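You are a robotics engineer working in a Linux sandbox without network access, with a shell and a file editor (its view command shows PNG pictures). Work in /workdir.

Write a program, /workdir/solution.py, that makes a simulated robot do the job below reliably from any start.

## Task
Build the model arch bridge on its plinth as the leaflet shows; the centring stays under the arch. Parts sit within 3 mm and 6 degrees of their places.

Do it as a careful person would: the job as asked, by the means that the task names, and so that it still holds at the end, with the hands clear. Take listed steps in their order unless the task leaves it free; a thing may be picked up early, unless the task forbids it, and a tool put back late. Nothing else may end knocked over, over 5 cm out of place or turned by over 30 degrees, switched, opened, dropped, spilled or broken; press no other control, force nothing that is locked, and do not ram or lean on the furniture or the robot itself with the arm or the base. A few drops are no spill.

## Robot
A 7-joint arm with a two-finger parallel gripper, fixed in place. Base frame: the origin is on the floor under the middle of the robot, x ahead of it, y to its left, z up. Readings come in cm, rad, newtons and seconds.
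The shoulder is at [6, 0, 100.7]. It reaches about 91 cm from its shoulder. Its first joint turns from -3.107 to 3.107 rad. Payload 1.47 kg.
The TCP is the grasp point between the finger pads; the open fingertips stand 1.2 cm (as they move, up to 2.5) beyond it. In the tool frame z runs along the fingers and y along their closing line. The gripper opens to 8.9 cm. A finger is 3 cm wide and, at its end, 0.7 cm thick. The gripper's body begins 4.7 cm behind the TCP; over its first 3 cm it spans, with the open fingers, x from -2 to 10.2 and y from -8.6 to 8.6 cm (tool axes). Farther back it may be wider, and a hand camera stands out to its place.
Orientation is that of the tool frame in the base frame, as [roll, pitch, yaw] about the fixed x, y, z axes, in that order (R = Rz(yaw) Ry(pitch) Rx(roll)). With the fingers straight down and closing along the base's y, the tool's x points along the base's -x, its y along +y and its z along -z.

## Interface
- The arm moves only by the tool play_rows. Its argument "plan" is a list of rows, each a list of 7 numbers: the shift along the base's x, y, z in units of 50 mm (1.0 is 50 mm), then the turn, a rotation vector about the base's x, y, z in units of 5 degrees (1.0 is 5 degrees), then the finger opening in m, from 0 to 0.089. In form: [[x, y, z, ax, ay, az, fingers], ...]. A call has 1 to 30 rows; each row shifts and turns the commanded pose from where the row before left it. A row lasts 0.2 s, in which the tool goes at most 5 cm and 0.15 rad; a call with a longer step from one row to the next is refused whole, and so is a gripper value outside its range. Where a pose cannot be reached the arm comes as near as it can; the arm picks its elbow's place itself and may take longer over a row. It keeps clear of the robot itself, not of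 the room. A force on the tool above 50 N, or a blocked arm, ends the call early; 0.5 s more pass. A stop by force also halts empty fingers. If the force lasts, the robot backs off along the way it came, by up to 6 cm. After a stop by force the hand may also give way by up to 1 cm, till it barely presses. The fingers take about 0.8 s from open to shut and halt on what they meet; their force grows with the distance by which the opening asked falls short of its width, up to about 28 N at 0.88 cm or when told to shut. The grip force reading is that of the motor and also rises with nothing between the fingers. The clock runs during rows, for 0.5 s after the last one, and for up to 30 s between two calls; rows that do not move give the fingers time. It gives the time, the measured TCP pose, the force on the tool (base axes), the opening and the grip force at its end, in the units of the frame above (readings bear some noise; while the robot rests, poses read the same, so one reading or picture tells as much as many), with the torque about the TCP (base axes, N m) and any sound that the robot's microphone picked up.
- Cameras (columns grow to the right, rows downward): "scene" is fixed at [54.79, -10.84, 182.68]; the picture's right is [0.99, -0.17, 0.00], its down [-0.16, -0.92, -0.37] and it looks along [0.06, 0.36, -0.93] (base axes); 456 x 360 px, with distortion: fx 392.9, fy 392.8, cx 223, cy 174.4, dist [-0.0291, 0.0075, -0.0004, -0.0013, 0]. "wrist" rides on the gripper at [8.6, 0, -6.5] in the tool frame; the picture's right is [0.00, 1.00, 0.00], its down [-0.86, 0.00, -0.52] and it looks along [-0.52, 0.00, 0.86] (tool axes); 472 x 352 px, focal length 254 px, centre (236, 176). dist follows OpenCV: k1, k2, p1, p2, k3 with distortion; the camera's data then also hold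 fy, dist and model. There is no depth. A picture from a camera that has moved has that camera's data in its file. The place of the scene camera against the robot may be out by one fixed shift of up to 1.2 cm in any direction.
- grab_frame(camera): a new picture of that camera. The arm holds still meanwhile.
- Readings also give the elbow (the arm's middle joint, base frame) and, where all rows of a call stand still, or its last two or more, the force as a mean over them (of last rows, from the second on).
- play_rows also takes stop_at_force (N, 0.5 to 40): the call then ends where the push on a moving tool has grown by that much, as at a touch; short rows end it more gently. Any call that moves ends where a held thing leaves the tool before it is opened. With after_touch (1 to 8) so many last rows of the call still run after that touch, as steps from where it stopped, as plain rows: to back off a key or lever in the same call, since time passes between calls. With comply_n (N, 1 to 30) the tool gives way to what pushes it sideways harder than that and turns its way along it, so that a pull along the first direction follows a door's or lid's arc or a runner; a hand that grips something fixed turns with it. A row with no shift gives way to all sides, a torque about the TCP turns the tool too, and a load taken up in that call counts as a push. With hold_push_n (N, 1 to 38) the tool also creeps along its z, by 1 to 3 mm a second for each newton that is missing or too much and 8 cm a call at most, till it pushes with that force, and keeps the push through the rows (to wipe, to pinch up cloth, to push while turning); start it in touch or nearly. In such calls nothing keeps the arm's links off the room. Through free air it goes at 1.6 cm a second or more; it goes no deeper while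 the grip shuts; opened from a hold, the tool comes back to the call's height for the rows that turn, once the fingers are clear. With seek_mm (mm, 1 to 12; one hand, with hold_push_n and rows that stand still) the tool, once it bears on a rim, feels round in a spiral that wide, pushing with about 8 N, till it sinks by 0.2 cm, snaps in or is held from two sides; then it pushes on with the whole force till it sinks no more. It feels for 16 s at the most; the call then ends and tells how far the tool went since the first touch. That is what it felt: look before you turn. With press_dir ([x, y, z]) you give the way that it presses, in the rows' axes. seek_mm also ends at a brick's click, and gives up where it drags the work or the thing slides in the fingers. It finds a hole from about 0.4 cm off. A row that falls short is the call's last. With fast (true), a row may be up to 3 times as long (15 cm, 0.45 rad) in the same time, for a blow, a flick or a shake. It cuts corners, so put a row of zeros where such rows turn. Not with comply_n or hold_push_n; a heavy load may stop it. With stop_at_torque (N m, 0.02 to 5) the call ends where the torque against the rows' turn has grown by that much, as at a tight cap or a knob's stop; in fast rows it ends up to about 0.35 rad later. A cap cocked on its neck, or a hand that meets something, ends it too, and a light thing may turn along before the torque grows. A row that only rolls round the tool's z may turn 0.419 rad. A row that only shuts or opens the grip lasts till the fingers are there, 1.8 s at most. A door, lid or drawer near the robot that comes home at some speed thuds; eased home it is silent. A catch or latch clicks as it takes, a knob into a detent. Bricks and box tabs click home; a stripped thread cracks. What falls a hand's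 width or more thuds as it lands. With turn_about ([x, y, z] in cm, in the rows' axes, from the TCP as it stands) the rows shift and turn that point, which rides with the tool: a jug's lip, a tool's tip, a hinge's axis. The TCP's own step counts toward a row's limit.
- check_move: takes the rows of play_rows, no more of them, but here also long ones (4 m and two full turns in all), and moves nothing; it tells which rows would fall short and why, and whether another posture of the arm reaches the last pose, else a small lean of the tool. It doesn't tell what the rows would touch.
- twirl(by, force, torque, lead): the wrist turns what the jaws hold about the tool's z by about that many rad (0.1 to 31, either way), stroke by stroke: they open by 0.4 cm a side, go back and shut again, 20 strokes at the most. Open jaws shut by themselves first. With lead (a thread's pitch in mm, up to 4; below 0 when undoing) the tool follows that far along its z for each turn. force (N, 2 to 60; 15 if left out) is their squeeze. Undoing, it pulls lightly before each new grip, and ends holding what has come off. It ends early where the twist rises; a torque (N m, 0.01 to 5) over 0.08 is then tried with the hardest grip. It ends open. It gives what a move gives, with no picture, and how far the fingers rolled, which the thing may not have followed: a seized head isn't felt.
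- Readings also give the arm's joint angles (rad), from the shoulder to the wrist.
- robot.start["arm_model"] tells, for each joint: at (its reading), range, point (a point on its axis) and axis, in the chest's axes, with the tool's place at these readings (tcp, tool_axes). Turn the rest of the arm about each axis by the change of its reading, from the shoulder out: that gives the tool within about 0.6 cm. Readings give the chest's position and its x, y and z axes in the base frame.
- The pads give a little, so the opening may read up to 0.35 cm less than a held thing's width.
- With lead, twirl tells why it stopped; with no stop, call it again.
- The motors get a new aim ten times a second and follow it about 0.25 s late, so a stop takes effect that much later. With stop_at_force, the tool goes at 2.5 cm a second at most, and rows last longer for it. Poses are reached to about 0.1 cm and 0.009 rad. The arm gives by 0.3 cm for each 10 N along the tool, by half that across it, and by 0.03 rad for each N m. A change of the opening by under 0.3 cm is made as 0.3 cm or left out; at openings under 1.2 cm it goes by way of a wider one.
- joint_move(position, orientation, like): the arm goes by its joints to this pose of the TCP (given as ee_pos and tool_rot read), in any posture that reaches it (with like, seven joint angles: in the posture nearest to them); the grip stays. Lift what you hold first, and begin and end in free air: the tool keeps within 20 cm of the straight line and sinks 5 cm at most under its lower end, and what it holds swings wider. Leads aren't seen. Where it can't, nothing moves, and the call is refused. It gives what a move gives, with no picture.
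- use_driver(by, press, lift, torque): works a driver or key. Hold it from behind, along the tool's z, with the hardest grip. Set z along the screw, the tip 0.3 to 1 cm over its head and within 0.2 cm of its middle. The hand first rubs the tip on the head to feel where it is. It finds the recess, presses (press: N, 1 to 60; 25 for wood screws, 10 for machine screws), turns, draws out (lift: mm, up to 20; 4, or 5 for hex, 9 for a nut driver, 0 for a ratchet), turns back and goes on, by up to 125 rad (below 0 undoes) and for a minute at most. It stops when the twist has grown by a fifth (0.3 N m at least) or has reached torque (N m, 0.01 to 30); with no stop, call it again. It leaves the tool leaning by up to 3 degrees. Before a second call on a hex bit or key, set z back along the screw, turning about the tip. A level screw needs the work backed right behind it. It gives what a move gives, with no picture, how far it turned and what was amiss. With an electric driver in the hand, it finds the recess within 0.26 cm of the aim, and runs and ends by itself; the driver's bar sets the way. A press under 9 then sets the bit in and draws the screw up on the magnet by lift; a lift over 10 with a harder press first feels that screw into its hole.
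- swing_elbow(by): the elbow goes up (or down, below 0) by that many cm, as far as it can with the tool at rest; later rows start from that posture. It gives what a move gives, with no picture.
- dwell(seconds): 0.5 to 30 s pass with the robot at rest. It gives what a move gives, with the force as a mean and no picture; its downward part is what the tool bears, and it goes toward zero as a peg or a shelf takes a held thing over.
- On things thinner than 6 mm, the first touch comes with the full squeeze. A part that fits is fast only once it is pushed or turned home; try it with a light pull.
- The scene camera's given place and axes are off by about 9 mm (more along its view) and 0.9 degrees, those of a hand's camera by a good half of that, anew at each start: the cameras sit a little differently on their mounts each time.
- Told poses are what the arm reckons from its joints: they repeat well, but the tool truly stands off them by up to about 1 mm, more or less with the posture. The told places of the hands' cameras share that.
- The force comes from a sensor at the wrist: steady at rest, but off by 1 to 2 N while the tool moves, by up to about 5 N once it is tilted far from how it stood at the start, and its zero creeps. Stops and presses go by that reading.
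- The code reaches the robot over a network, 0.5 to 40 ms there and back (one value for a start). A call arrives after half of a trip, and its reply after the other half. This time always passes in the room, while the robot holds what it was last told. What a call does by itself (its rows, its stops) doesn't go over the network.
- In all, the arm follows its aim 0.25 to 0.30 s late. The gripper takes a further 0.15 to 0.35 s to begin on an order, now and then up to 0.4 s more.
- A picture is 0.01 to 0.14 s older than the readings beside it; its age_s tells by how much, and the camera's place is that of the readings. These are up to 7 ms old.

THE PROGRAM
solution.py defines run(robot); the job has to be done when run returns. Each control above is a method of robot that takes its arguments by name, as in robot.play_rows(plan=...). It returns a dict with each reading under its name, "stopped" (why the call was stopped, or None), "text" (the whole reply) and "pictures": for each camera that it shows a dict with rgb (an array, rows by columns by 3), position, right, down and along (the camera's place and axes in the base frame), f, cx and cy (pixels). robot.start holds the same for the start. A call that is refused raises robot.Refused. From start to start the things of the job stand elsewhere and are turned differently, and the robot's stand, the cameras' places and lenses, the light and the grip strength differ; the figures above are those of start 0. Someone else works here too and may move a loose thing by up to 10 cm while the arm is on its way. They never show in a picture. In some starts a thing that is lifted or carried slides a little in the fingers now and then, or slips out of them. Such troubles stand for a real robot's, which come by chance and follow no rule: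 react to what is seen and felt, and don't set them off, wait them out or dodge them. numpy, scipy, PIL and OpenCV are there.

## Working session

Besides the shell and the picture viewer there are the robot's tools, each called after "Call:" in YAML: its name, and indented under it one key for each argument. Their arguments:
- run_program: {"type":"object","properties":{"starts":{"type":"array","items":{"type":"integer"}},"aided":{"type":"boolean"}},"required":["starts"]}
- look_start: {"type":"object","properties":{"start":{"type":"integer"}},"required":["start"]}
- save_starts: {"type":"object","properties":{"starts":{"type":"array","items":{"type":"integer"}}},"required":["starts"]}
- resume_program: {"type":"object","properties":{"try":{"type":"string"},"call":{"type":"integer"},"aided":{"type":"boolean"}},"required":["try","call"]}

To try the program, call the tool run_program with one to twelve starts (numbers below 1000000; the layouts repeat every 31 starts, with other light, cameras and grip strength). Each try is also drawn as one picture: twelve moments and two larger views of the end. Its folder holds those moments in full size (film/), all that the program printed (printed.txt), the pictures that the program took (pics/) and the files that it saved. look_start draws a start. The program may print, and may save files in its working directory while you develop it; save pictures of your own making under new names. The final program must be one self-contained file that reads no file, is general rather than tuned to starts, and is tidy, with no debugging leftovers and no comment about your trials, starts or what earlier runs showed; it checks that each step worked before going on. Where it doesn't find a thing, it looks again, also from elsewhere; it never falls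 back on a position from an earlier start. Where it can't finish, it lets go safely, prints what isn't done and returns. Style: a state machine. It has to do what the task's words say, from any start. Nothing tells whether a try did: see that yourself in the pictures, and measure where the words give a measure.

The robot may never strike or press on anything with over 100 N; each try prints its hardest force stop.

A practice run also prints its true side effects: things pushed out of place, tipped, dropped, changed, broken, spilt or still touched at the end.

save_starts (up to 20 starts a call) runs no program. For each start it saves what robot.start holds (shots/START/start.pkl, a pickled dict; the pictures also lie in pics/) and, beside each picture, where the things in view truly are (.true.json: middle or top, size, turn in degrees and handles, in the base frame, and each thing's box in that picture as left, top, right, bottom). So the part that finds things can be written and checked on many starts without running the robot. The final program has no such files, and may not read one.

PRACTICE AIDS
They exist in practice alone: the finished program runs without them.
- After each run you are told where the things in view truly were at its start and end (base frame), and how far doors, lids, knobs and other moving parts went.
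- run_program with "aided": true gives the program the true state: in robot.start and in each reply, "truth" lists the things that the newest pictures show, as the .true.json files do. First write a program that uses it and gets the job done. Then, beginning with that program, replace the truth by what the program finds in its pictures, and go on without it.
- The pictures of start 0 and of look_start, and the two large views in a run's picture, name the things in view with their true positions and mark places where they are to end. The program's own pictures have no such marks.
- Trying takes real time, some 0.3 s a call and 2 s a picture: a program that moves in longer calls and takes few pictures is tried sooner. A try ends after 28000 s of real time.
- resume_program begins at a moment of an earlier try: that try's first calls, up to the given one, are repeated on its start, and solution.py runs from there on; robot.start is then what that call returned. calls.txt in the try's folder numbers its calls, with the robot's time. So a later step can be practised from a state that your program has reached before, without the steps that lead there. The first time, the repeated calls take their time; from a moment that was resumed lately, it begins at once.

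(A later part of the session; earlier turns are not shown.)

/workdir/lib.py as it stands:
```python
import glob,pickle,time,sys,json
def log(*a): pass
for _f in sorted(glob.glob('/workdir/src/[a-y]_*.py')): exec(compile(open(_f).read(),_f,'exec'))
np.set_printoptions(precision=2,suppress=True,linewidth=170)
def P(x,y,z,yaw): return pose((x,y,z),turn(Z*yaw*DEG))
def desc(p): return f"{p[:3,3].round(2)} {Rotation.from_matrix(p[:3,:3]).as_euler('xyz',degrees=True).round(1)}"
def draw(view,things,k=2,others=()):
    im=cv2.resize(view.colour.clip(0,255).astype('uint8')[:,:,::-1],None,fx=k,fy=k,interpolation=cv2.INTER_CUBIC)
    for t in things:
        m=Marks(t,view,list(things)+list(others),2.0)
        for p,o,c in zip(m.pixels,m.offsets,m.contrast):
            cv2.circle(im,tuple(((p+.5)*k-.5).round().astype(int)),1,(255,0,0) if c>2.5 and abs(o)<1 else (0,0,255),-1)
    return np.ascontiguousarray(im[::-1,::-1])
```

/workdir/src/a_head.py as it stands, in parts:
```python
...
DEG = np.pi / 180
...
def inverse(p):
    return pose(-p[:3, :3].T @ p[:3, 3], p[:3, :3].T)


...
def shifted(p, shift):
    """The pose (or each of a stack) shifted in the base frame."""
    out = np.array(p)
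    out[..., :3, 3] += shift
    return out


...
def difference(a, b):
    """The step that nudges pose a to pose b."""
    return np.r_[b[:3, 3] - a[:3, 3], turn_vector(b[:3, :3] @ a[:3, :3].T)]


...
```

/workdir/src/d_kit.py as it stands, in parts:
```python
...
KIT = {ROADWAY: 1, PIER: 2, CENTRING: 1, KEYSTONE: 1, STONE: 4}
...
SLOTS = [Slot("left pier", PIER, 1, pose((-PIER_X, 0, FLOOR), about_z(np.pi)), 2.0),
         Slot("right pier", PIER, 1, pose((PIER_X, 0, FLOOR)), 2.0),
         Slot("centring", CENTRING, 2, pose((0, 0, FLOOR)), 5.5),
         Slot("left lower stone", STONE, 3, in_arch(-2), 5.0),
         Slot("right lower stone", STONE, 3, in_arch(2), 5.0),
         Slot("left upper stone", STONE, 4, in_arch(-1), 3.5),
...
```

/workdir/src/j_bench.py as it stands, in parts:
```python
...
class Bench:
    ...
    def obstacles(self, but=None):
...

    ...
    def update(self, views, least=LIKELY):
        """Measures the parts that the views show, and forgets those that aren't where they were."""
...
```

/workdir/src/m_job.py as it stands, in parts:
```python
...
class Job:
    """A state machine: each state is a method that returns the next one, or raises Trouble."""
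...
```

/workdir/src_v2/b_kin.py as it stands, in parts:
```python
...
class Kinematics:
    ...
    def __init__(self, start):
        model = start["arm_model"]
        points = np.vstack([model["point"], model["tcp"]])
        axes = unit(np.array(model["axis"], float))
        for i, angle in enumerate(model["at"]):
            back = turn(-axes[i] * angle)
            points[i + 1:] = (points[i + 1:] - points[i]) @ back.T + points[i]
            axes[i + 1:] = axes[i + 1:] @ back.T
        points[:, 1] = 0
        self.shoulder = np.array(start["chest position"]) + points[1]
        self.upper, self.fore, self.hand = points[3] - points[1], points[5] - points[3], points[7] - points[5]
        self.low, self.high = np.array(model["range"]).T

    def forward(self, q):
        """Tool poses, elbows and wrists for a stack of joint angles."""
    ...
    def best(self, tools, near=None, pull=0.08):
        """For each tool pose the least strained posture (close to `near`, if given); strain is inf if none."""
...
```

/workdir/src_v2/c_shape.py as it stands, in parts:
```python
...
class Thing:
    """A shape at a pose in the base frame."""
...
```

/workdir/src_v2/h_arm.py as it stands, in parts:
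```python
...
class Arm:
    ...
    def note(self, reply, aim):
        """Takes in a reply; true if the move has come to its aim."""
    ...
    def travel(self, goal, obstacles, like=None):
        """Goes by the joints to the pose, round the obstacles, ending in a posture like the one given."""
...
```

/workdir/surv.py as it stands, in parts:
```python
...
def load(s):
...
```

```bash
cd /workdir && cat src/j_bench* dev.py build.sh summ.sh
```

```text
# ---------------------------------------------------------------- keeping track of the parts

PLINTH_VIEWS = [(0, 0, 29, -10, 0), (0, 0, 29, -60, 30), (0, 0, 29, -90, -15), (0, 0, 29, -170, -10), (0, 0, 29, 120, 40)]
SIDE_VIEWS = [(-29, 0, 36, -170, 0), (29, 0, 34, -160, 0), (29, 0, 38, -90, 0), (29, 0, 36, -20, 15),
              (-29, 0, 34, -20, 5), (-29, 0, 38, -90, 0)]
EVERYWHERE = ((-48, 48), (-21, 28))
SLIDES = [(0, 0, 0), (0, 0.6, 0), (0, 1.2, 0), (0.6, 0, 0), (-0.6, 0, 0), (0.5, 0.5, 0), (-0.5, 0.5, 0),
          (0, 0.3, 0.15), (0, 0.3, -0.15), (0, 0.3, 0.3), (0, 0.3, -0.3)]
SLIDING = (0.3, 0.3, 1e-4, 1e-5, 1e-5, 0.02)
PIER_SET_IN = 0.3             # a pier is set down this far short of the end of the pocket, and then slid there


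class Bench:
    """Where the site and the parts are."""

    def __init__(self, arm):
        self.arm, self.site, self.plinth = arm, np.eye(4), Thing(PLINTH, np.eye(4))
        self.parts, self.lost, self.newest = [], [], None
        self.plinth_astray = False

    def on_site(self, *shapes):
        return [Thing(shape, self.site) for shape in shapes]

    def fixtures(self):
        return self.on_site(BOARD, DESK_TOP, LEAFLET) + [self.plinth]

    def missing(self):
        counts = {shape: count - sum(part.shape is shape for part in self.parts) for shape, count in KIT.items()}
        return {shape: count for shape, count in counts.items() if count}

    def obstacles(self, but=None):
        unseen = self.on_site(UNSEEN) if sum(self.missing().values()) > (self.arm.held is not None) else []
        return self.fixtures() + self.on_site(DESK_THINGS) + unseen + [part for part in self.parts if part is not but]

    def part_in(self, slot):
        """The part that sits well in the slot, if any; more is asked of the one that has just been set."""
        for part in self.parts:
            limits = (0.22, 4 * DEG) if part is self.newest else (0.29, 5.5 * DEG)
            if part.shape is slot.shape and np.all(np.less(slot.miss(self.plinth, part), limits)):
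                return part
        return None

    def built(self):
        return [part for part in map(self.part_in, SLOTS) if part]

    def fitted(self, slot, target):
        """The pose to let a part down to, given the parts that are there."""
        along, middle = self.plinth.at[:3, 0], self.plinth.at[:3, 3]
        if slot.shape is PIER:
            return shifted(target, -PIER_SET_IN * target[:3, 0])
        piers = [part for part in self.built() if part.shape is PIER]
        if slot.shape is ROADWAY:
            left, right = (apply(pier.at, (PEG_X - PIER_X, 0, PIER_TOP)) for pier in piers)
            way = unit(right - left) * np.sign(target[:3, 0] @ along)
            return pose((left + right) / 2, turn(np.cross(target[:3, 0], way)) @ target[:3, :3])
        between = np.mean([pier.at[:3, 3] for pier in piers], axis=0) - middle
        outwards = np.sign((target[:3, 3] - middle) @ along) * (slot.shape is STONE)
        return shifted(target, (between @ along + 0.04 * outwards) * along)

    def look(self, x, y, distance, yaw, tilt, z=1.0, obstacles=None):
        """A picture of a place of the site frame, with the camera on the side `yaw` (degrees) if it can be."""
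        heading = np.arctan2(self.site[1, 0], self.site[0, 0])
        return self.arm.look(apply(self.site, (x, y, z)), distance, heading + yaw * DEG, tilt * DEG,
                             obstacles or self.obstacles())

    def find_site(self, scene_picture, side):
        """Finds the plinth, and from its looks how the hand camera sits; gives the pictures taken."""
        shoulder, mount, plinth = self.arm.kinematics.shoulder, self.arm.mount, self.plinth
        self.site, score = guess_site([scene_picture], shoulder)
        if score < 0.15:
            raise Trouble("the scene camera doesn't show the board")
        views = [self.look(0, -2, 46, side, 0, obstacles=self.on_site(UNSURE))]
        plinth.at = guess_site([self.arm.last_picture], shoulder)[0]
        fit([plinth], views, reaches=(10, 7, 5, 3, 2), spread=(2, 2, 2, 0.01, 0.01, 0.1))
        log("overview", agreement(plinth, views))
        if agreement(plinth, views)[0] < 0.6:
            raise Trouble("the hand camera doesn't show the plinth")
        self.site = plinth.at
        views += [self.look(*wish) for wish in PLINTH_VIEWS]
        ray, results = unit(self.site[:3, 3] - views[0].camera[:3, 3]), []
        for depth in (0, -1.2, 1.2, -2.4, 2.4, -3.6, 3.6):
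            plinth.at, mount.correction = shifted(self.site, depth * ray), np.eye(4)
            for view in views:
                view.slack = np.zeros(6)
            fit([plinth], views, reaches=(12, 9, 6, 4, 3, 2, 1.5), slack=ARM_NOISE, calibrate=True)
            results.append((agreement(plinth, views)[0], plinth.at, mount.correction, [view.slack for view in views]))
        score, plinth.at, mount.correction, slacks = max(results, key=lambda result: result[0])
        self.site = plinth.at
        log("site", [round(r[0], 2) for r in results], self.site[:3, 3], difference(np.eye(4), mount.correction))
        if score < 0.65:
            raise Trouble("the pictures of the plinth don't agree")
        for view, slack in zip(views, slacks):
            view.slack = slack
        return views

    def showing(self, part, views, share=0.4):
        others = [other for other in self.parts if other is not part] + self.on_site(LEAFLET)
        return [view for view in views if view.shows(apply(part.at, part.shape.core), others).mean() > share]

    def refit(self, part, views, spread=(0.3, 0.06)):
        """The part as the views show it, and how well they do (None if they show too little of it).

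        A part in its slot counts as shifted only where the views clearly say so.
        """
        views, rivals = self.showing(part, views), []
        others = [other for other in self.parts if other is not part] + self.on_site(LEAFLET) + [self.plinth]
        if not views:
            return part, None
        inertia = 0.0 if part not in self.built() else 0.06 if part is self.newest else 0.2
        for bonus, reaches, spread in ((inertia, (2, 1.5), (0.03, 0.006)), (0.0, (6, 4, 2.5, 1.5), spread)):
            seen = Thing(part.shape, part.at)
            fit([seen], views, others, reaches=reaches, spread=spread)
            score, marks = agreement(seen, views, others)
            if marks <= 25:
                break
            rivals.append((score + bonus, seen, score))
        return max(rivals, key=lambda rival: rival[0], default=(0, part, None))[1:]

    def forget(self, part):
        self.parts.remove(part)
        self.lost.append(part)

    def update(self, views, least=LIKELY):
        """Measures the parts that the views show, and forgets those that aren't where they were."""
        for part in list(self.parts):
            seen, score = self.refit(part, views)
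            if score is not None: log("  refit", part.shape.name, score, difference(part.at, seen.at))
            if score is not None and score < least:
                self.forget(part)
            elif score is not None and len(self.showing(part, views)) > 1:
                part.at = seen.at

    def find_missing(self, views, region, seed):
        """Searches the views for the missing parts; each find has to hold its own in a second, closer search."""
        def search(count, region, hints, seed):
            return find_parts(shape, count, views, self.site, self.fixtures(), self.parts, region, hints, seed)

        for shape, count in self.missing().items():
            hints = [part.at for part in self.lost if part.shape is shape]
            hints += [self.plinth.at @ slot.ways[0] for slot in SLOTS if slot.shape is shape]
            for part in search(count, region, hints, seed):
                x, y, _ = apply(inverse(self.site), part.middle)
                self.parts += search(1, ((x - 2, x + 2.1), (y - 2, y + 2.1)), [part.at], seed + 1)
                log("found", self.parts[-1])
        if not self.missing():
            self.lost = []

    def follow_plinth(self, views):
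        """Measures the plinth, which slides easily and takes the parts on it along."""
        score, marks = agreement(self.plinth, views, self.parts)
        if marks < 100:
            return
        rivals = [(max(score + 0.05, 0.5), self.plinth.at)]
        for start in [self.plinth.at] + (guess_plinth(self.plinth.at, views) if score < 0.4 else []):
            seen = Thing(PLINTH, start)
            fit([seen], views, self.parts, reaches=(8, 5, 3, 2, 1.5), spread=SLIDING)
            rivals.append((agreement(seen, views, self.parts)[0], seen.at))
        at = max(rivals, key=lambda rival: rival[0])[1]
        log("  plinth", marks, [r[0] for r in rivals], difference(np.eye(4), inverse(self.site) @ at))
        for part in [part for part in self.parts if self.on_plinth(part)]:
            part.at = at @ inverse(self.plinth.at) @ part.at
        self.plinth.at = at

    def on_plinth(self, part):
        return self.plinth.distance(np.r_[part.middle[:2], self.plinth.at[2, 3]]) < 0.5

    def steady(self, view, slack=ARM_NOISE):
        """Corrects the view's pose by what it shows of the plinth and of the parts on it."""
        held, built = self.arm.held, self.built()
        landmarks = [Thing(thing.shape, thing.at) for thing in [self.plinth] + built]
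        others = [part for part in self.parts if part not in built]
        others += [Thing(held.shape, view.hand @ held.at)] if held else []
        fit(landmarks, [view], others, reaches=(4, 2.5, 1.5), spread=FIXED, slack=slack)
        scores, marks = np.transpose([agreement(thing, [view], landmarks + others) for thing in landmarks])
        log("  steady", view.slack, scores @ marks / (marks.sum() + 1e-9), marks.sum(), scores.round(2))
        self.plinth_astray |= marks.sum() > 60 and scores @ marks < 0.45 * marks.sum()

    def review(self, views):
        """Measures all that the views show."""
        self.follow_plinth(views)
        for view in views:
            self.steady(view)
        self.update(views)

    def measure_held(self, view, turning=None):
        """Finds how the held part sits in the fingers.

        It has most likely stayed put; else it has slid and turned between the pads, or been `turning` as they shut.
        """
        held, hand, others = self.arm.held, view.hand, self.parts + [self.plinth]

        def tried(at, spread):
            part = Thing(held.shape, hand @ at)
            fit([part], [view], others, reaches=(8, 5, 3, 2, 1.5), spread=spread, axes=hand[:3, :3])
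            return agreement(part, [view], others)[0], inverse(hand) @ part.at

        stayed = tried(held.at, (0.1, 0.1, 0.1, 0.01, 0.02, 0.01))
        rivals = [(stayed[0] + 0.05, stayed[1])]
        if turning is not None:
            rivals += [tried(nudged(held.at, part * difference(held.at, turning)), (0.4, 0.1))
                       for part in np.linspace(0, 1, 7)]
        elif stayed[0] < 0.88:
            centre = apply(held.at, held.shape.middle) * [0, 0, 1]
            for x, z, angle in SLIDES:
                slid = pose(centre + (x, 0, z), about_y(angle)) @ pose(-centre) @ held.at
                rivals.append(tried(slid, (0.4, 0.1, 0.4, 0.01, 0.08, 0.01)))
        score, at = max(rivals, key=lambda rival: rival[0])
        log("  held", [round(r[0], 2) for r in rivals], difference(held.at, at))
        if score < 0.45:
            raise Trouble(f"the {held.shape.name} isn't seen in the fingers")
        held.at = at


# ======== development logging
import time,pickle,os,traceback
np.set_printoptions(precision=3,suppress=True,linewidth=200)
_L=open('log.txt','w'); _S={'n':0,'job':None,'truth':{}, 'rec':[], 't0':time.time()}
_N={'bridge pier':PIER,'arch centring':CENTRING,'arch stone':STONE,'keystone':KEYSTONE,'roadway':ROADWAY}
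def _f(a):
    j=_S['job']
    if isinstance(a,Thing):
        p=inverse(j.bench.site)@a.at
        tr=[t for t in _S.get('last',[]) if _N.get(t['name']) is a.shape]
        e=min([a.middle-t['centre'] for t in tr],key=norm) if tr else None
        return f"{a.shape.name} mid{apply(p,a.shape.middle).round(2)} rpy{Rotation.from_matrix(p[:3,:3]).as_euler('xyz',degrees=True).round(1)}"+(f" err{e.round(2)}" if e is not None else '')
    if isinstance(a,View):
        _S['n']+=1
        _S['rec'].append(dict(pic=j.arm.last_picture,g=j.arm.width,site=j.bench.site,plinth=j.bench.plinth.at,mount=j.arm.mount.correction,parts=[(p.shape.name,p.at) for p in j.bench.parts],held=j.arm.held and (j.arm.held.shape.name,j.arm.held.at),truth=_S.get('last')))
        c=inverse(j.bench.site)@a.camera
        return f"#{_S['n']-1} call{_S.get('calls')} cam{c[:3,3].round(1)}"
    if isinstance(a,Move):
        def td(tool):
            z=(inverse(j.bench.site)@tool)[:3]; return f"z{z[:,2].round(2)} x{z[:,0].round(1)} tcp{z[:,3].round(1)}"
        return f"{_f(a.part)} -> {a.slot.name if a.slot else _f(Thing(a.part.shape,a.target))} kind {a.grip.kinds[0]} open {a.opening:.1f} | {'ASKEW ' if a.askew else ''}{td(a.part.at@a.tool)} | {td(a.target@a.grip.tools[0])}"
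    if isinstance(a,Bench):
        o=[]
        for s in SLOTS:
            c=[p for p in a.parts if p.shape is s.shape and s.miss(a.plinth,p)[0]<1.5]
            if c: o.append(f"{s.name}{((c[0].middle-apply(s.nearest(a.plinth,c[0].at),s.shape.middle))@a.site[:3,:3]*10).round(1)}{s.miss(a.plinth,c[0])[1]/DEG:.1f}")
        return ' '.join(o)
    if isinstance(a,(float,np.floating)): return f"{a:.3f}"
    if isinstance(a,list): return str(np.array(a).round(2).tolist()) if a and not isinstance(a[0],str) else str(a)
    return str(a).replace('np.float64','')[:150]
def log(*a):
    if a[0].startswith('  not arr') and 'as much as' in str(a[1]): return
    _L.write(' '.join(map(_f,a))+(f" [real {time.time()-_S['t0']:.0f} cpu {time.process_time():.0f} call {_S.get('calls')}]" if a[0]=='STATE' else '')+'\n'); _L.flush()
class _R:
    def __init__(s,r): s.r=r; _S['calls']=0
    def __getattr__(s,k):
        v=getattr(s.r,k)
        if k in('start','Refused'): return v
        def call(**kw):
            o=v(**kw); _S['calls']+=1
            if o.get('time_s',0)>1900: raise RuntimeError('dev time cap')
            if o.get('truth') and k=='grab_frame': _S['last']=o['truth']
            if (o.get('stopped') and 'as much as was asked' not in o['stopped']) or o.get('sound') or 'thud' in o.get('text',''): log('   call',_S['calls'],k,(o.get('stopped') or '')[:60],o.get('sound'),[l for l in o.get('text','').split('\n') if 'thud' in l])
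            return o
        return call
def _judge(robot,job):
    if not robot.start.get('truth'): return
    T={}
    for r in _S['rec'][-3:]:
        for t in r['truth'] or []: T[(t['name'],tuple(t.get('centre',())))]=t
    T=list(T.values()); pl=[t for t in T if t['name']=='bridge plinth'][0]
    yaw=pl['yaw']*DEG; yaw+=np.pi*(np.cos(yaw-np.arctan2(job.bench.site[1,0],job.bench.site[0,0]))<0)
    site=pose(np.r_[pl['centre'][:2],81.5],about_z(yaw)); out=[]; worst=0
    for s in SLOTS:
        w=apply(s.ways[0],s.shape.middle)
        c=[((apply(inverse(site),t['centre'])-w)*10,t) for t in T if _N.get(t['name']) is s.shape]
        e,t=min(c,key=lambda e:norm(e[0])) if c else (np.full(3,99.),None)
        worst=max(worst,norm(e)); out.append(f"{s.name}{e.round(1)}"+(f"y{t['yaw']:.0f}t{t['tilt']}" if t else ''))
    log('JUDGE',f'worst {worst:.1f}'); _L.write(' '.join(out)+'\n'); _L.flush()
def run(robot):
    _S['job']=job=Job(_R(robot))
    try: job.run()
    except Exception: traceback.print_exc(); _L.write(traceback.format_exc()); _L.flush()
    try: _judge(robot,job)
    except Exception: _L.write(traceback.format_exc()); _L.flush()
    for r in _S['rec']:
        r['pic']=dict(r['pic']); r['pic']['rgb']=cv2.imencode('.png',np.asarray(r['pic']['rgb']))[1]
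    pickle.dump(dict(rec=_S['rec'],start={k:v for k,v in robot.start.items() if k!='pictures'}),open('rec.pkl','wb'))
#!/bin/bash
# build.sh [dev.py]: concatenates the sources to solution.py; without an argument the log() lines are stripped
cd /workdir
if [ -n "$1" ]; then cat src/*.py "$1" > solution.py; else cat src/*.py | grep -vE '^\s*(if [^:]*: )?log\(' > solution.py; fi
python -c "import ast;ast.parse(open('solution.py').read())" && wc -l solution.py
#!/bin/bash
# summ.sh <run number>: the main events of each start
for d in runs/$1_start*; do echo "== $d $(grep STATE $d/log.txt | tail -1 | cut -d' ' -f3-) moves $(grep -c ^MOVE $d/log.txt) catches $(grep -c caught $d/log.txt) surveys $(grep -c 'STATE survey' $d/log.txt)"; grep -nE "TROUBLE|JUDGE|Error|   call .*(left|thud|block|force)" $d/log.txt | cut -c1-170 | head -${2:-8}; done
```

```bash
cd /workdir && grep -n "TROUBLE\|MOVE\|narrow" runs/013_start1/log.txt | head -30 | cut -c1-260; sed -n 185,204p runs/013_start1/calls.txt | cut -c1-400; cat t_fake.py mklay.py
```

```text
42:MOVE pier mid[-20.44   7.22   5.31] rpy[0.4 0.1 0.4] err[0.15 0.16 0.29] -> left pier kind 18 open 6.2 | z[-0.    0.01 -1.  ] x[-1. -0.  0.] tcp[-19.8   7.2   9.5] | z[-0.  0. -1.] x[ 1. -0. -0.] tcp[-10.6   0.   10.6]
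92:MOVE pier mid[26.37  7.47  5.34] rpy[-0.4 -0.3 19.6] err[0.25 0.05 0.19] -> right pier kind 18 open 6.2 | z[ 0.01 -0.   -1.  ] x[-0.9 -0.3 -0. ] tcp[26.9  7.7  7.1] | z[ 0.  0. -1.] x[-1.  0. -0.] tcp[10.6 -0.   8.2]
141:MOVE centring mid[-25.68  -3.11   3.13] rpy[ -0.2   0.2 168.8] err[0.14 0.21 0.15] -> centring kind 54 open 6.2 | z[ 0.  0. -1.] x[-1.   0.2 -0. ] tcp[-25.7  -3.1   4.9] | z[ 0.  0. -1.] x[ 1. -0.  0.] tcp[-0.   0.   6.1]
191:MOVE arch stone mid[-28.58 -15.64   1.34] rpy[   0.3   -0.3 -106.8] err[0.12 0.23 0.07] -> left lower stone kind 14 open 6.2 | z[-0.18 -0.62 -0.76] x[ 0.2  0.7 -0.6] tcp[-28.1 -14.    3.4] | z[ 0.14 -0.   -0.99] x[ 1.  -0.   0.1] tcp[-6.8  0.   8.7]
229:MOVE arch stone mid[-17.84 -10.84   1.39] rpy[ 0.6  0.4 78.5] err[0.22 0.18 0.13] -> right lower stone kind 15 open 6.2 | z[ 0.09  0.49 -0.87] x[-0.2 -0.9 -0.5] tcp[-18.2 -12.7   3.4] | z[-0.31  0.   -0.95] x[-1.   0.   0.3] tcp[ 6.6 -0.1  8.8]
248:TROUBLE the arm refused a move (it found no way there; nothing moved)
253:TROUBLE the arm refused a move (it found no way there; nothing moved)
257:TROUBLE the arm refused a move (it found no way there; nothing moved)
261:TROUBLE the arm refused a move (it found no way there; nothing moved)
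265:TROUBLE the arm refused a move (it found no way there; nothing moved)
269:TROUBLE the arm refused a move (it found no way there; nothing moved)
273:TROUBLE the arm refused a move (it found no way there; nothing moved)
277:TROUBLE the arm refused a move (it found no way there; nothing moved)
281:TROUBLE the arm refused a move (it found no way there; nothing moved)
285:TROUBLE the arm refused a move (it found no way there; nothing moved)
289:TROUBLE the arm refused a move (it found no way there; nothing moved)
293:TROUBLE the arm refused a move (it found no way there; nothing moved)
297:TROUBLE the arm refused a move (it found no way there; nothing moved)
301:TROUBLE the arm refused a move (it found no way there; nothing moved)
305:TROUBLE the arm refused a move (it found no way there; nothing moved)
309:TROUBLE the arm refused a move (it found no way there; nothing moved)
313:TROUBLE the arm refused a move (it found no way there; nothing moved)
317:TROUBLE the arm refused a move (it found no way there; nothing moved)
321:TROUBLE the arm refused a move (it found no way there; nothing moved)
325:TROUBLE the arm refused a move (it found no way there; nothing moved)
329:TROUBLE the arm refused a move (it found no way there; nothing moved)
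185 336.6 s joint_move
186 337.5 s joint_move
187 338.5 s dwell
188 338.5 s grab_frame
189 342.2 s play_rows
190 343.3 s dwell
191 343.3 s grab_frame
192 346.9 s play_rows
193 348.4 s play_rows
194 349.9 s play_rows
195 350.9 s dwell
196 351.0 s grab_frame
197 352.4 s joint_move
198 353.5 s dwell
199 356.7 s joint_move
200 357.8 s dwell
201 358.8 s dwell
202 359.9 s dwell
203 361.0 s dwell
204 362.1 s dwell
# t_fake.py <layout files or survey starts...> : runs the state machine on a kinematic fake with perfect perception
import lib,os
from lib import *
NAMES={s.name:s for s in KIT}
VERB='-v' in sys.argv
def layouts():
    return {int(f.split('/')[-1][:-4]):f for f in glob.glob('/workdir/lay/*.pkl')}
class Fake:
    class Refused(Exception): pass
    def __init__(s,start):
        s.start=dict(start,pictures={'scene':None}); s.kin=Kinematics(start); s.q=np.array(start['joint angles']); s.w=8.9; s.t=0; s.n=0
        s.p=s.kin.forward(s.q)[0][0]; s.jump=0
    def rep(s,stopped=None):
        s.n+=1
        return dict(stopped=stopped,time_s=s.t,ee_pos=s.p[:3,3].copy(),tool_rot=Rotation.from_matrix(s.p[:3,:3]).as_euler('xyz'),ft_force=[0,0,0],moment=[0,0,0],grip_width=s.w,grip_force=0,**{'joint angles':s.q.copy()})
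    def dwell(s,seconds): s.t+=seconds; return s.rep()
    def grab_frame(s,camera):
        c=s.p@CAMERA
        return dict(pictures={camera:dict(rgb=np.zeros((352,472,3),np.uint8),position=c[:3,3],right=c[:3,0],down=c[:3,1],along=c[:3,2],f=254,cx=236,cy=176)})
    def joint_move(s,position,orientation,like):
        s.p=pose(position,Rotation.from_euler('xyz',orientation).as_matrix()); s.t+=np.abs(np.array(like)-s.q).max()/.8+1; s.q=np.array(like); return s.rep()
    def play_rows(s,plan,stop_at_force=None):
        j=s.job
        for r in plan:
            p=nudged(s.p,np.r_[np.array(r[:3])*5,np.array(r[3:6])*5*DEG]); s.t+=.2
            if j.arm.held and stop_at_force and r[2]<0 and j.seat is not None and norm((p-j.seat)[:2,3])<1.5 and p[2,3]<j.seat[2,3]: return s.rep('touch')
            q,st=s.kin.best(p,s.q,3.0)
            if st[0]==np.inf: print('   FAKE unreachable row'); return s.rep('unreachable')
            if np.abs(q[0]-s.q).max()>1: print('   FAKE posture jump',s.q,q[0])
            s.p,s.q=p,q[0]
            s.w=r[6]*100
            if j.move and s.w<j.move.grip.widths[0]-.5: s.w=j.move.grip.widths[0]
        return s.rep()
def trial(d):
    f=Fake(d['start']); job=f.job=Job(f); b=job.bench; out=[]
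    def find_site(p,side): b.site=b.plinth.at=d['site']; return [b.look(*w) for w in PLINTH_VIEWS]
    def find_missing(*a):
        if not b.parts: b.parts=[Thing(NAMES[n],a) for n,a in d['parts']]
    def measure_held(view,turning=None):
        if turning is not None: job.arm.held.at=turning
    b.find_site,b.find_missing,b.measure_held=find_site,find_missing,measure_held
    b.update=b.steady=b.follow_plinth=lambda *a,**k:None; b.refit=lambda part,*a,**k:(part,1.0)
    def log(*a):
        if a[0]=='MOVE':
            m=a[1]; c=lambda at:apply(inverse(b.site)@at,m.part.shape.middle).round(0).astype(int).tolist()
            tl=lambda t:int(np.arccos(-t[2,2])/DEG)
            out.append(f"{m.part.shape.name[-5:]}{c(m.part.at)}>{m.slot.name if m.slot else str(c(m.target))+str((inverse(b.site)@m.target)[2,:3].round(1))} k{m.grip.kinds[0]} t{tl(m.part.at@m.tool)}/{tl(m.target@m.grip.tools[0])}{' ASKEW%d'%(norm(difference(m.tool,m.grip.tools[0])[3:])/DEG) if m.askew else ''}")
            if VERB: print('  ',out[-1],flush=True)
        elif a[0] in('  narrow route',): out.append('narrow')
        elif VERB and a[0] in('table','best spot'): print('  ',*a)
    lib.log=log; job.run()
    print('   moves',job.moves-1,'troubles',job.troubles,'time %.0f'%f.t,'|',' ; '.join(o for o in out if '>[' in o or o=='narrow'))
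if __name__=='__main__':
    L=layouts()
    for s in [int(a) for a in sys.argv[1:] if a[0]!='-'] or sorted(L):
        print('layout',s,flush=True); t=time.time(); trial(pickle.load(open(L[s],'rb'))); print('   cpu %.0f'%(time.time()-t),flush=True)
# stores each layout's perceived starting state in lay/
from lib import *
import os
for f in sorted(glob.glob('runs/*/rec.pkl')):
    s=int(f.split('start')[1].split('/')[0])%31
    if os.path.exists(f'lay/{s}.pkl'): continue
    r=pickle.load(open(f,'rb')); x=next((x for x in r['rec'] if len(x['parts'])==9),None)
    if x: pickle.dump(dict(start=r['start'],site=x['site'],parts=x['parts']),open(f'lay/{s}.pkl','wb')); print(s)
if len(sys.argv)>1:
    import surv
    for s in map(int,sys.argv[1:]):
        views,tags,pl,T,d=surv.load(s); known=[]; site=pl.at
        fx=[surv.Thing(x,site) for x in (surv.BOARD,surv.DESK_TOP,surv.PLINTH,surv.LEAFLET)]
        for shape in surv.KIT: known+=surv.find_parts(shape,surv.KIT[shape],views,site,fx,known,((-46,46),(-21,26)))
        print(s,len(known))
        if len(known)==9: pickle.dump(dict(start=d['start'],site=site,parts=[(k.shape.name,k.at) for k in known]),open(f'lay/{s%31}.pkl','wb'))
```

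```bash
cd /workdir && cat src/c_shape* src/d_kit*
```

```text
# ---------------------------------------------------------------- shapes

class Solid:
    """A convex body: its corners, and its faces as outward normals with offsets."""

    def __init__(self, corners):
        self.corners = np.array(corners, float)
        hull = ConvexHull(self.corners)
        faces = np.unique(hull.equations.round(6), axis=0)
        self.normals, self.offsets, self.volume = faces[:, :3], faces[:, 3], hull.volume
        self.middle = self.corners.mean(0)
        self.radius = norm(self.corners - self.middle).max()

    def distance(self, points):
        """How far the points lie outside (never overrated); below zero inside."""
        return np.max(points @ self.normals.T + self.offsets, axis=-1)

    def hides(self, eye, points, margin=0.0):
        """Whether the body, grown by the margin, lies between the eye and each point."""
        outside = self.normals @ eye + self.offsets - margin
        rate = (points - eye) @ self.normals.T
        rate = np.where(np.abs(rate) < 1e-9, 1e-9, rate)
        cut = -outside / rate
        return np.max(np.where(rate < 0, cut, 0), axis=-1) < np.min(np.where(rate > 0, cut, 1), axis=-1)


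def box(xs, ys, zs):
    return Solid([(x, y, z) for x in xs for y in ys for z in zs])


def slab(outline, half):
    """The convex outline in the x-z plane, drawn out to y = +-half."""
    return Solid([(x, y, z) for x, z in outline for y in (-half, half)])


def slab_edges(outline, half):
    """Edges (start, end, face normal, face normal, face width, face width) of an anticlockwise outline drawn out."""
    points = np.array([(x, 0.0, z) for x, z in outline])
    sides = np.roll(points, -1, 0) - points
    normals, lengths = unit(np.cross(Y, sides)), norm(sides)
    edges = []
    for i, point in enumerate(points):
        for side in (-Y, Y):
            edges.append((point + half * side, point + sides[i] + half * side, normals[i], side, 2 * half, 3.0))
        edges.append((point - half * Y, point + half * Y, normals[i - 1], normals[i], lengths[i - 1], lengths[i]))
    return edges


def box_edges(xs, ys, zs):
    middle = Y * np.mean(ys)
    outline = [(xs[0], zs[0]), (xs[1], zs[0]), (xs[1], zs[1]), (xs[0], zs[1])]
    edges = slab_edges(outline, (ys[1] - ys[0]) / 2)
    sizes = np.array([xs[1] - xs[0], ys[1] - ys[0], zs[1] - zs[0]])
    return [(a + middle, b + middle, m, n, np.abs(n) @ sizes, np.abs(m) @ sizes) for a, b, m, n, _, _ in edges]


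def drawn_edges(points, normal=Z, width=9.0):
    """The closed border of a patch that lies flat on a face."""
    points = np.array(points, float)
    return [(a, b, normal, normal, width, width) for a, b in zip(points, np.roll(points, -1, 0))]


def ring(x, z, radius, count=10):
    return [(x + radius * np.cos(a), radius * np.sin(a), z) for a in np.arange(count) * 2 * np.pi / count]


class Shape:
    """The room that a thing takes (convex solids) and its looks: its edges and the range of log(red / green)."""

    def __init__(self, name, solids, edges, redness=(-9, 9)):
        self.name, self.solids, self.redness = name, solids, redness
        self.starts, self.ends, self.normal_a, self.normal_b, self.width_a, self.width_b = (
            np.array(column, float) for column in zip(*edges))
        self.corners = np.vstack([s.corners for s in solids])
        self.middle = (self.corners.min(0) + self.corners.max(0)) / 2
        self.radius = norm(self.corners - self.middle).max()
        self.weights = np.minimum(5 / norm(self.ends - self.starts), 1)
        self.core = np.vstack([0.45 * s.middle + 0.55 * s.corners for s in solids if s.radius > 1.5])
        self.volume = sum(s.volume for s in solids)
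        self.balance = sum(s.volume * s.middle for s in solids) / self.volume
        self._samples = {}

    def distance(self, points):
        return np.min([solid.distance(points) for solid in self.solids], axis=0)

    def resting_turns(self, tipping=0.0):
        """A rotation for each face on which the shape lies firm, even on a top that slopes by `tipping`."""
        hull, turns = Solid(self.corners), []
        around = np.arange(8) * 45 * DEG
        downs = np.c_[np.tan(tipping) * np.cos(around), np.tan(tipping) * np.sin(around), -np.ones(8)]
        for normal, offset in zip(hull.normals, hull.offsets):
            rotation = Rotation.align_vectors([-Z], [normal])[0].as_matrix()
            if hull.distance(self.balance - (normal @ self.balance + offset) * downs @ rotation).max() < 1e-4:
                turns.append(rotation)
        return np.array(turns)

    def samples(self, spacing):
        """Points along the edges, their directions, and the edge that each lies on."""
        spacing = 0.1 * 1.3 ** round(np.log(spacing / 0.1) / np.log(1.3))
        if spacing not in self._samples:
            counts = np.maximum(np.round(norm(self.ends - self.starts) / spacing).astype(int) - 1, 1)
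            edge = np.repeat(np.arange(len(counts)), counts)
            part = np.concatenate([np.arange(1, n + 1) / (n + 1) for n in counts])[:, None]
            along = (self.ends - self.starts)[edge]
            self._samples[spacing] = self.starts[edge] + part * along, unit(along), edge
        return self._samples[spacing]


class Thing:
    """A shape at a pose in the base frame."""

    def __init__(self, shape, at):
        self.shape, self.at = shape, at

    @property
    def middle(self):
        return apply(self.at, self.shape.middle)

    def hides(self, eye, points, margin=0.0):
        back = inverse(self.at)
        eye, points = apply(back, eye), apply(back, points)
        hidden = np.zeros(points.shape[:-1], bool)
        ray = unit(points - eye)
        near = norm(np.cross(self.shape.middle - eye, ray)) < self.shape.radius + 2 * max(margin, 0)
        if near.any():
            hidden[near] = np.any([solid.hides(eye, points[near], margin) for solid in self.shape.solids], axis=0)
        return hidden

    def distance(self, points):
        return self.shape.distance(apply(inverse(self.at), points))


# ---------------------------------------------------------------- the kit

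HALF = 2.2                    # half the width of every part
WEDGE = 24 * DEG              # the angle that one stone spans
INNER, OUTER, KEY_OUTER = 7.5, 10.3, 10.8
FLOOR = 1.2                   # the floor of the plinth's pocket, over the board
RAIL = 1.7                    # the top of the rails round that pocket
ARCH_CENTRE = -1.0            # over the pocket's floor
PIER_TOP, PEG_TOP, PEG_X = 9.8, 10.6, 11.5
PIER_X = 10.0                 # from the middle of the bridge to a pier's origin
DESK = -1.5                   # the desk's top, over the board
BOARD_X, BOARD_Y = (-34.0, 34.0), (-17.5, 11.5)
WATER_X, WATER_Y = 6.04, (2.41, 4.71)
PALE, WOODEN, RED = (-0.06, 0.36), (0.1, 0.52), (0.4, 1.3)


def on_arch(radius, angle):
    return radius * np.sin(angle), ARCH_CENTRE + radius * np.cos(angle)


def stone_shape(name, outer, redness):
    """The origin is the middle of the narrow face, on which the stone stands."""
    low, high = INNER * np.sin(WEDGE / 2), outer * np.sin(WEDGE / 2)
    height = (outer - INNER) * np.cos(WEDGE / 2)
    outline = [(-low, 0), (low, 0), (high, height), (-high, height)]
    return Shape(name, [slab(outline, HALF)], slab_edges(outline, HALF), redness)


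def pier_shape():
    """The origin is the middle of the foot; the seat for the arch faces -x."""
    nose, seat = (np.subtract(on_arch(r, 2.5 * WEDGE), (PIER_X, 0)) for r in (INNER, OUTER))
    inside, outside = seat[0] + 0.5, -nose[0]
    outline = [(nose[0], 0), (outside, 0), (outside, PIER_TOP), (inside, PIER_TOP), (inside, seat[1]), seat, nose]
    peg = PEG_X - PIER_X
    solids = [box((inside, outside), (-HALF, HALF), (0, PIER_TOP)),
              slab([outline[0], (inside + 1, 0), (inside + 1, seat[1]), seat, nose], HALF),
              box((peg - 0.3, peg + 0.3), (-0.3, 0.3), (PIER_TOP - 1, PEG_TOP))]
    return Shape("pier", solids, distinct(slab_edges(outline, HALF)), PALE)


def centring_shape():
    right = [(6.45, 0), (6.45, 2.78), on_arch(INNER, 1.5 * WEDGE), on_arch(INNER, 0.5 * WEDGE)]
    outline = right + [(-x, z) for x, z in right[::-1]]
    return Shape("centring", [slab(outline, HALF)], distinct(slab_edges(outline, HALF)), WOODEN)


def roadway_shape():
    ends, deck = (-13.5, 13.5), 0.7
    boxes = [(ends, (-HALF, HALF), (0, deck)), (ends, (-HALF, -1.7), (deck, 1.9)), (ends, (1.7, HALF), (deck, 1.9))]
    edges = [edge for sizes in boxes for edge in box_edges(*sizes)]
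    for x in (-PEG_X, PEG_X):
        edges += drawn_edges(ring(x, deck, 0.35, 8))
    return Shape("roadway", [box(*sizes) for sizes in boxes], edges, PALE)


def plinth_shape():
    def frame(x, ys, z):
        return [(-x, ys[0], z), (x, ys[0], z), (x, ys[1], z), (-x, ys[1], z)]

    edges = [e for e in box_edges((-15.46, 15.46), (-4.97, 4.97), (0, FLOOR)) if e[0][2] + e[1][2] == 0]
    edges += drawn_edges(frame(15.28, (-4.74, 4.74), RAIL))
    solids = [box((-15.4, 15.4), (-4.9, 4.9), (0, FLOOR))]
    for side in (-1, 1):
        edges += drawn_edges(frame(WATER_X, np.multiply(WATER_Y, side), RAIL))
        solids += [box((-15.2, 15.2), (2.28 * side, 4.7 * side), (0, RAIL)),
                   box((13.58 * side, 15.2 * side), (-4.7, 4.7), (0, RAIL))]
    return Shape("plinth", solids, edges)


def distinct(edges):
    """Without the shallow creases, which hardly show."""
    return [edge for edge in edges if np.dot(edge[2], edge[3]) < 0.8]


def plain(name, *solids):
    """A shape that is kept clear of, but not looked for."""
    return Shape(name, list(solids), drawn_edges(solids[0].corners[:2]))


STONE, KEYSTONE = stone_shape("arch stone", OUTER, PALE), stone_shape("keystone", KEY_OUTER, RED)
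PIER, CENTRING, ROADWAY, PLINTH = pier_shape(), centring_shape(), roadway_shape(), plinth_shape()
KIT = {ROADWAY: 1, PIER: 2, CENTRING: 1, KEYSTONE: 1, STONE: 4}
BOARD = plain("board", box(BOARD_X, BOARD_Y, (-9, 0)))
DESK_TOP = plain("desk", box((-150, 150), (-22, 90), (-9, DESK)))
DESK_THINGS = plain("things on the desk", box((-150, -49), (-22, 90), (DESK, 5)), box((51, 150), (-22, 90), (DESK, 3)),
                    box((-150, 150), (30, 90), (DESK, 8)), box((-150, 150), (38, 90), (DESK, 22)))
LEAFLET = plain("leaflet", Solid([(x, y, z) for x in (-21, 21) for y, z in ((12.0, DESK), (32, DESK), (20.6, 25.2),
                                                                           (22, 25.2))]))

UNSEEN = plain("room where parts may stand", box((-48, 48), (-22, 26), (DESK, 11)))
UNSURE = plain("room where anything may stand", box((-70, 70), (-25, 90), (DESK, 17)),
               box((-28, 28), (6, 90), (DESK, 32)))


class Slot:
    """A part's place in the plinth's frame, the leaflet's step that fills it, and the height to line up at."""

    def __init__(self, name, shape, step, at, hover):
        self.name, self.shape, self.step, self.hover = name, shape, step, hover
        self.ways = [at] if shape is PIER else [at, at @ pose(rotation=about_z(np.pi))]

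    def nearest(self, plinth, at):
        """Of the ways round that the part fits, the pose nearest to `at`."""
        return min((plinth.at @ way for way in self.ways), key=lambda way: norm(difference(at, way)[3:]))

    def miss(self, plinth, thing):
        """How far the thing's middle lies from the place (cm), and how far it is turned (rad)."""
        way = self.nearest(plinth, thing.at)
        return norm(apply(way, self.shape.middle) - thing.middle), norm(difference(thing.at, way)[3:])


def in_arch(wedges):
    x, z = on_arch(INNER * np.cos(WEDGE / 2), wedges * WEDGE)
    return pose((x, 0, FLOOR + z), about_y(wedges * WEDGE))


SLOTS = [Slot("left pier", PIER, 1, pose((-PIER_X, 0, FLOOR), about_z(np.pi)), 2.0),
         Slot("right pier", PIER, 1, pose((PIER_X, 0, FLOOR)), 2.0),
         Slot("centring", CENTRING, 2, pose((0, 0, FLOOR)), 5.5),
         Slot("left lower stone", STONE, 3, in_arch(-2), 5.0),
         Slot("right lower stone", STONE, 3, in_arch(2), 5.0),
         Slot("left upper stone", STONE, 4, in_arch(-1), 3.5),
         Slot("right upper stone", STONE, 4, in_arch(1), 3.5),
         Slot("keystone", KEYSTONE, 5, in_arch(0), 4.0),
         Slot("roadway", ROADWAY, 6, pose((0, 0, FLOOR + PIER_TOP)), 2.5)]
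```

```bash
cd /workdir && sed -n 229,256p runs/013_start1/log.txt | cut -c1-260; ls runs/013_start1 runs/013_start1/pics | head -30; grep -n -B12 -A12 "refused" runs/013_start16/log.txt | cut -c1-220 | head -70; grep -n -B12 -A8 "refused" runs/013_start26/log.txt | cut -c1-220
```

```text
MOVE arch stone mid[-17.84 -10.84   1.39] rpy[ 0.6  0.4 78.5] err[0.22 0.18 0.13] -> right lower stone kind 15 open 6.2 | z[ 0.09  0.49 -0.87] x[-0.2 -0.9 -0.5] tcp[-18.2 -12.7   3.4] | z[-0.31  0.   -0.95] x[-1.   0.   0.3] tcp[ 6.6 -0.1  8.8]
STATE approach 323.200 [real 546 cpu 81 call 182]
picture #39 call188 cam[-21.7 -28.3  14.3]
  refit roadway 0.923 [ 0.088 -0.131 -0.288  0.004 -0.022 -0.001]
  refit arch stone 0.987 [-0.117 -0.053 -0.026 -0.013 -0.009 -0.002]
  refit pier 0.842 [-0.014 -0.026 -0.035 -0.    -0.004  0.003]
  refit pier 0.730 [-0.037 -0.031 -0.002  0.006 -0.006 -0.001]
  part arch stone mid[-17.81 -10.96   1.35] rpy[ 0.2 -0.2 78.5] err[0.1  0.15 0.1 ] 0.984
picture #40 call191 cam[-21.1 -25.2   8. ]
  refit roadway 0.890 [ 0.001 -0.165 -0.157  0.001 -0.015 -0.001]
  refit arch stone 0.982 [ 0.015 -0.062 -0.004 -0.    -0.003 -0.004]
  refit pier 0.751 [-0.016 -0.058 -0.001  0.006 -0.001  0.002]
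  part arch stone mid[-17.75 -10.95   1.35] rpy[ 0.2 -0.4 78.3] err[0.11 0.09 0.09] 0.982
STATE take 346.900 [real 569 cpu 81 call 192]
  width 4.400 27.700 [-0.1  0.1 -0.4]
picture #41 call196 cam[-20.7 -23.2   7.4]
  held [1.03] [-0.138 -0.    -0.016 -0.     0.008  0.   ]
STATE line_up 350.900 [real 576 cpu 81 call 196]
  access [1.208] [6.2]
TROUBLE the arm refused a move (it found no way there; nothing moved)
STATE recover 352.400 [real 578 cpu 81 call 197]
STATE put_aside 353.500 [real 580 cpu 81 call 198]
best spot 3.303 1.430
  access [1.43] [6.2]
TROUBLE the arm refused a move (it found no way there; nothing moved)
STATE recover 356.700 [real 588 cpu 84 call 199]
STATE put_aside 357.800 [real 590 cpu 84 call 200]
  access [1.43] [6.2]
runs/013_start1:
calls.txt
film
film.png
log.txt
pics
printed.txt
rec.pkl
solution.py

runs/013_start1/pics:
000_scene.json
000_scene.png
000_wrist.json
000_wrist.png
003_wrist.json
003_wrist.png
007_wrist.json
007_wrist.png
010_wrist.json
010_wrist.png
014_wrist.json
014_wrist.png
018_wrist.json
018_wrist.png
021_wrist.json
021_wrist.png
025_wrist.json
025_wrist.png
028_wrist.json
324-  refit pier 0.787 [-0.035  0.    -0.019  0.003 -0.001 -0.004]
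325-  part arch stone mid[23.58  2.94  1.41] rpy[  0.3  -0.1 -86.1] err[-0.04  0.01 -0.03] 0.900
326-picture #60 call272 cam[ 25.2 -11.3   8.1]
327-  refit keystone 0.976 [ 0.078 -0.05  -0.117 -0.014  0.002  0.006]
328-  refit arch stone 0.907 [ 0.039  0.002 -0.014  0.001  0.011  0.002]
329-  part arch stone mid[23.62  2.97  1.39] rpy[ -0.1  -0.4 -86. ] err[ 0.01  0.01 -0.05] 0.907
330-STATE take 508.400 [real 745 cpu 105 call 273]
331-  width 4.390 27.700 [0.3 0.3 0.5]
332-picture #61 call277 cam[25.  -9.2  7.6]
333-  held [0.95] [-0.062  0.001 -0.05  -0.    -0.002 -0.002]
334-STATE line_up 512.500 [real 750 cpu 105 call 277]
335-  access [1.742] [6.19]
336:TROUBLE the arm refused a move (it found no way there; nothing moved)
337-STATE recover 513.900 [real 753 cpu 106 call 278]
338-STATE put_aside 514.900 [real 754 cpu 106 call 279]
339-best spot 3.297 1.420
340-  access [1.418] [6.19]
341-  gap 0.008
342-STATE release 527.600 [real 774 cpu 107 call 281]
343-STATE inspect 532.000 [real 779 cpu 107 call 283]
344-picture #62 call287 cam[ 30.1 -14.3  19.7]
345-picture #63 call290 cam[26.3 -2.  25.2]
346-  plinth 207.000 [0.79, 0.86] [-0.087  0.117  0.     0.     0.    -0.012]
347-  steady [-0.047  0.019 -0.005  0.     0.    -0.   ] 0.841 196.000 [0.85 0.56 0.91 0.81]
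348-  steady [-0.046  0.011 -0.015 -0.001  0.     0.   ] 0.754 155.000 [0.76 0.   0.81 0.32]
97-  refit keystone 0.960 [-0.227  0.053 -0.117  0.01   0.025 -0.004]
98-  part pier mid[28.49 19.05  0.7 ] rpy[-89.6  -0.2  38. ] err[-0.05  0.08  0.06] 0.845
99-picture #20 call84 cam[39.2  4.2  4.9]
100-  refit pier 0.817 [ 0.006 -0.051  0.049 -0.005  0.005  0.005]
101-  part pier mid[28.52 19.01  0.73] rpy[-89.9   0.1  38.2] err[-0.06  0.04  0.09] 0.815
102-STATE take 165.300 [real 292 cpu 51 call 85]
103-  width 6.990 21.500 [0.2 0.2 0.4]
104-picture #21 call89 cam[37.6  6.2  5. ]
105-  held [0.88, 0.83, 0.82, 0.32, 0.81, 0.44, 0.3, 0.84, 0.85, 0.8, 0.11, 0.22] [ 0.065  0.036 -0.018 -0.     0.004  0.001]
106-STATE put_aside 169.400 [real 298 cpu 52 call 89]
107-  access [2.879] [8.79]
108-  narrow route
109:TROUBLE the arm refused a move (it found no way there; nothing moved)
110-STATE recover 171.800 [real 302 cpu 52 call 90]
111-STATE put_aside 172.800 [real 304 cpu 52 call 91]
112-  access [2.879] [8.79]
113-  gap -0.101
114-STATE release 185.900 [real 323 cpu 53 call 96]
115-STATE inspect 190.100 [real 327 cpu 53 call 98]
116-picture #22 call101 cam[-16.8  -8.9  20.2]
117-picture #23 call104 cam[-20.    2.8  25.6]
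```

```bash
cd /workdir && cat lib.py && cat > mk_exp6.py <<'EOF'
# builds exp6.py: resumes run 013 start 1 after the pick and probes joint_move refusals
from lib import *
import base64
r=pickle.load(open('runs/013_start1/rec.pkl','rb')); x=r['rec'][41]
st=dict(site=x['site'].tolist(),plinth=x['plinth'].tolist(),parts=[(n,a.tolist()) for n,a in x['parts']],held=(x['held'][0],x['held'][1].tolist()),
        model={k:np.array(v).tolist() for k,v in r['start']['arm_model'].items()},chest=list(map(float,r['start']['chest position'])))
open('exp6.py','w').write('ST='+repr(st)+'''
np.set_printoptions(precision=2,suppress=True,linewidth=200)
def log(*a): pass
def run(robot):
    robot.start['arm_model']=ST['model']; robot.start['chest position']=ST['chest']
    job=Job(robot); b=job.bench; arm=job.arm; N={s.name:s for s in KIT}
    b.site=np.array(ST['site']); b.plinth.at=np.array(ST['plinth']); b.parts=[Thing(N[n],np.array(a)) for n,a in ST['parts']]
    arm.held=Thing(N[ST['held'][0]],np.array(ST['held'][1])); arm.opening=3.1
    slot=SLOTS[4]; K=arm.kinematics
    target=min((b.plinth.at@w for w in slot.ways),key=lambda t:(inverse(b.site)@t@inverse(arm.held.at))[0,0])
    hover=shifted(target,5*Z); posture=K.best(target@inverse(arm.held.at),arm.joints)[0][0]
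    beside=shifted(hover@inverse(arm.held.at),-4.5*b.plinth.at[:3,1])
    print('joints',arm.joints,'posture',posture)
    real=robot.joint_move; last={}
    class R:
        Refused=robot.Refused
        def joint_move(s,**kw):
            last.update(kw); print('jm from',arm.joints,'to',np.array(kw['like']),np.array(kw['position']))
            o=real(**kw); print('   got',np.array(o['joint angles'])); return o
        def __getattr__(s,k): return getattr(robot,k)
    arm.robot=R()
    try: arm.travel(beside,b.obstacles(),posture); print('no refusal'); return
    except NoWay as e: print(e)
    q0=arm.joints; q1=np.array(last['like'])
    def jm(q):
        t=K.forward(q)[0][0]
        try:
            o=real(position=[float(v) for v in t[:3,3]],orientation=[float(v) for v in Rotation.from_matrix(t[:3,:3]).as_euler('xyz')],like=[float(v) for v in q])
            arm.note(o,t); print('  ok',q,'got',arm.joints,t[:3,3],o['stopped']); return True
        except robot.Refused as e:
            print('  REF',q,t[:3,3],e)
            d=difference(arm.aim,t)
            try: print('     ',robot.check_move(plan=[[float(v) for v in np.r_[d[:3]/5,d[3:]/(5*DEG)]]+[0.031]])['text'][:400])
            except Exception as e: print('     cm',e)
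            return False
    for f in np.linspace(0.1,1,10): jm(q0+f*(q1-q0))
''')
EOF
python mk_exp6.py && ./build.sh exp6.py
```

```text
import glob,pickle,time,sys,json
def log(*a): pass
for _f in sorted(glob.glob('/workdir/src/[a-y]_*.py')): exec(compile(open(_f).read(),_f,'exec'))
np.set_printoptions(precision=2,suppress=True,linewidth=170)
def P(x,y,z,yaw): return pose((x,y,z),turn(Z*yaw*DEG))
def desc(p): return f"{p[:3,3].round(2)} {Rotation.from_matrix(p[:3,:3]).as_euler('xyz',degrees=True).round(1)}"
def draw(view,things,k=2,others=()):
    im=cv2.resize(view.colour.clip(0,255).astype('uint8')[:,:,::-1],None,fx=k,fy=k,interpolation=cv2.INTER_CUBIC)
    for t in things:
        m=Marks(t,view,list(things)+list(others),2.0)
        for p,o,c in zip(m.pixels,m.offsets,m.contrast):
            cv2.circle(im,tuple(((p+.5)*k-.5).round().astype(int)),1,(255,0,0) if c>2.5 and abs(o)<1 else (0,0,255),-1)
    return np.ascontiguousarray(im[::-1,::-1])
1951 solution.py
```

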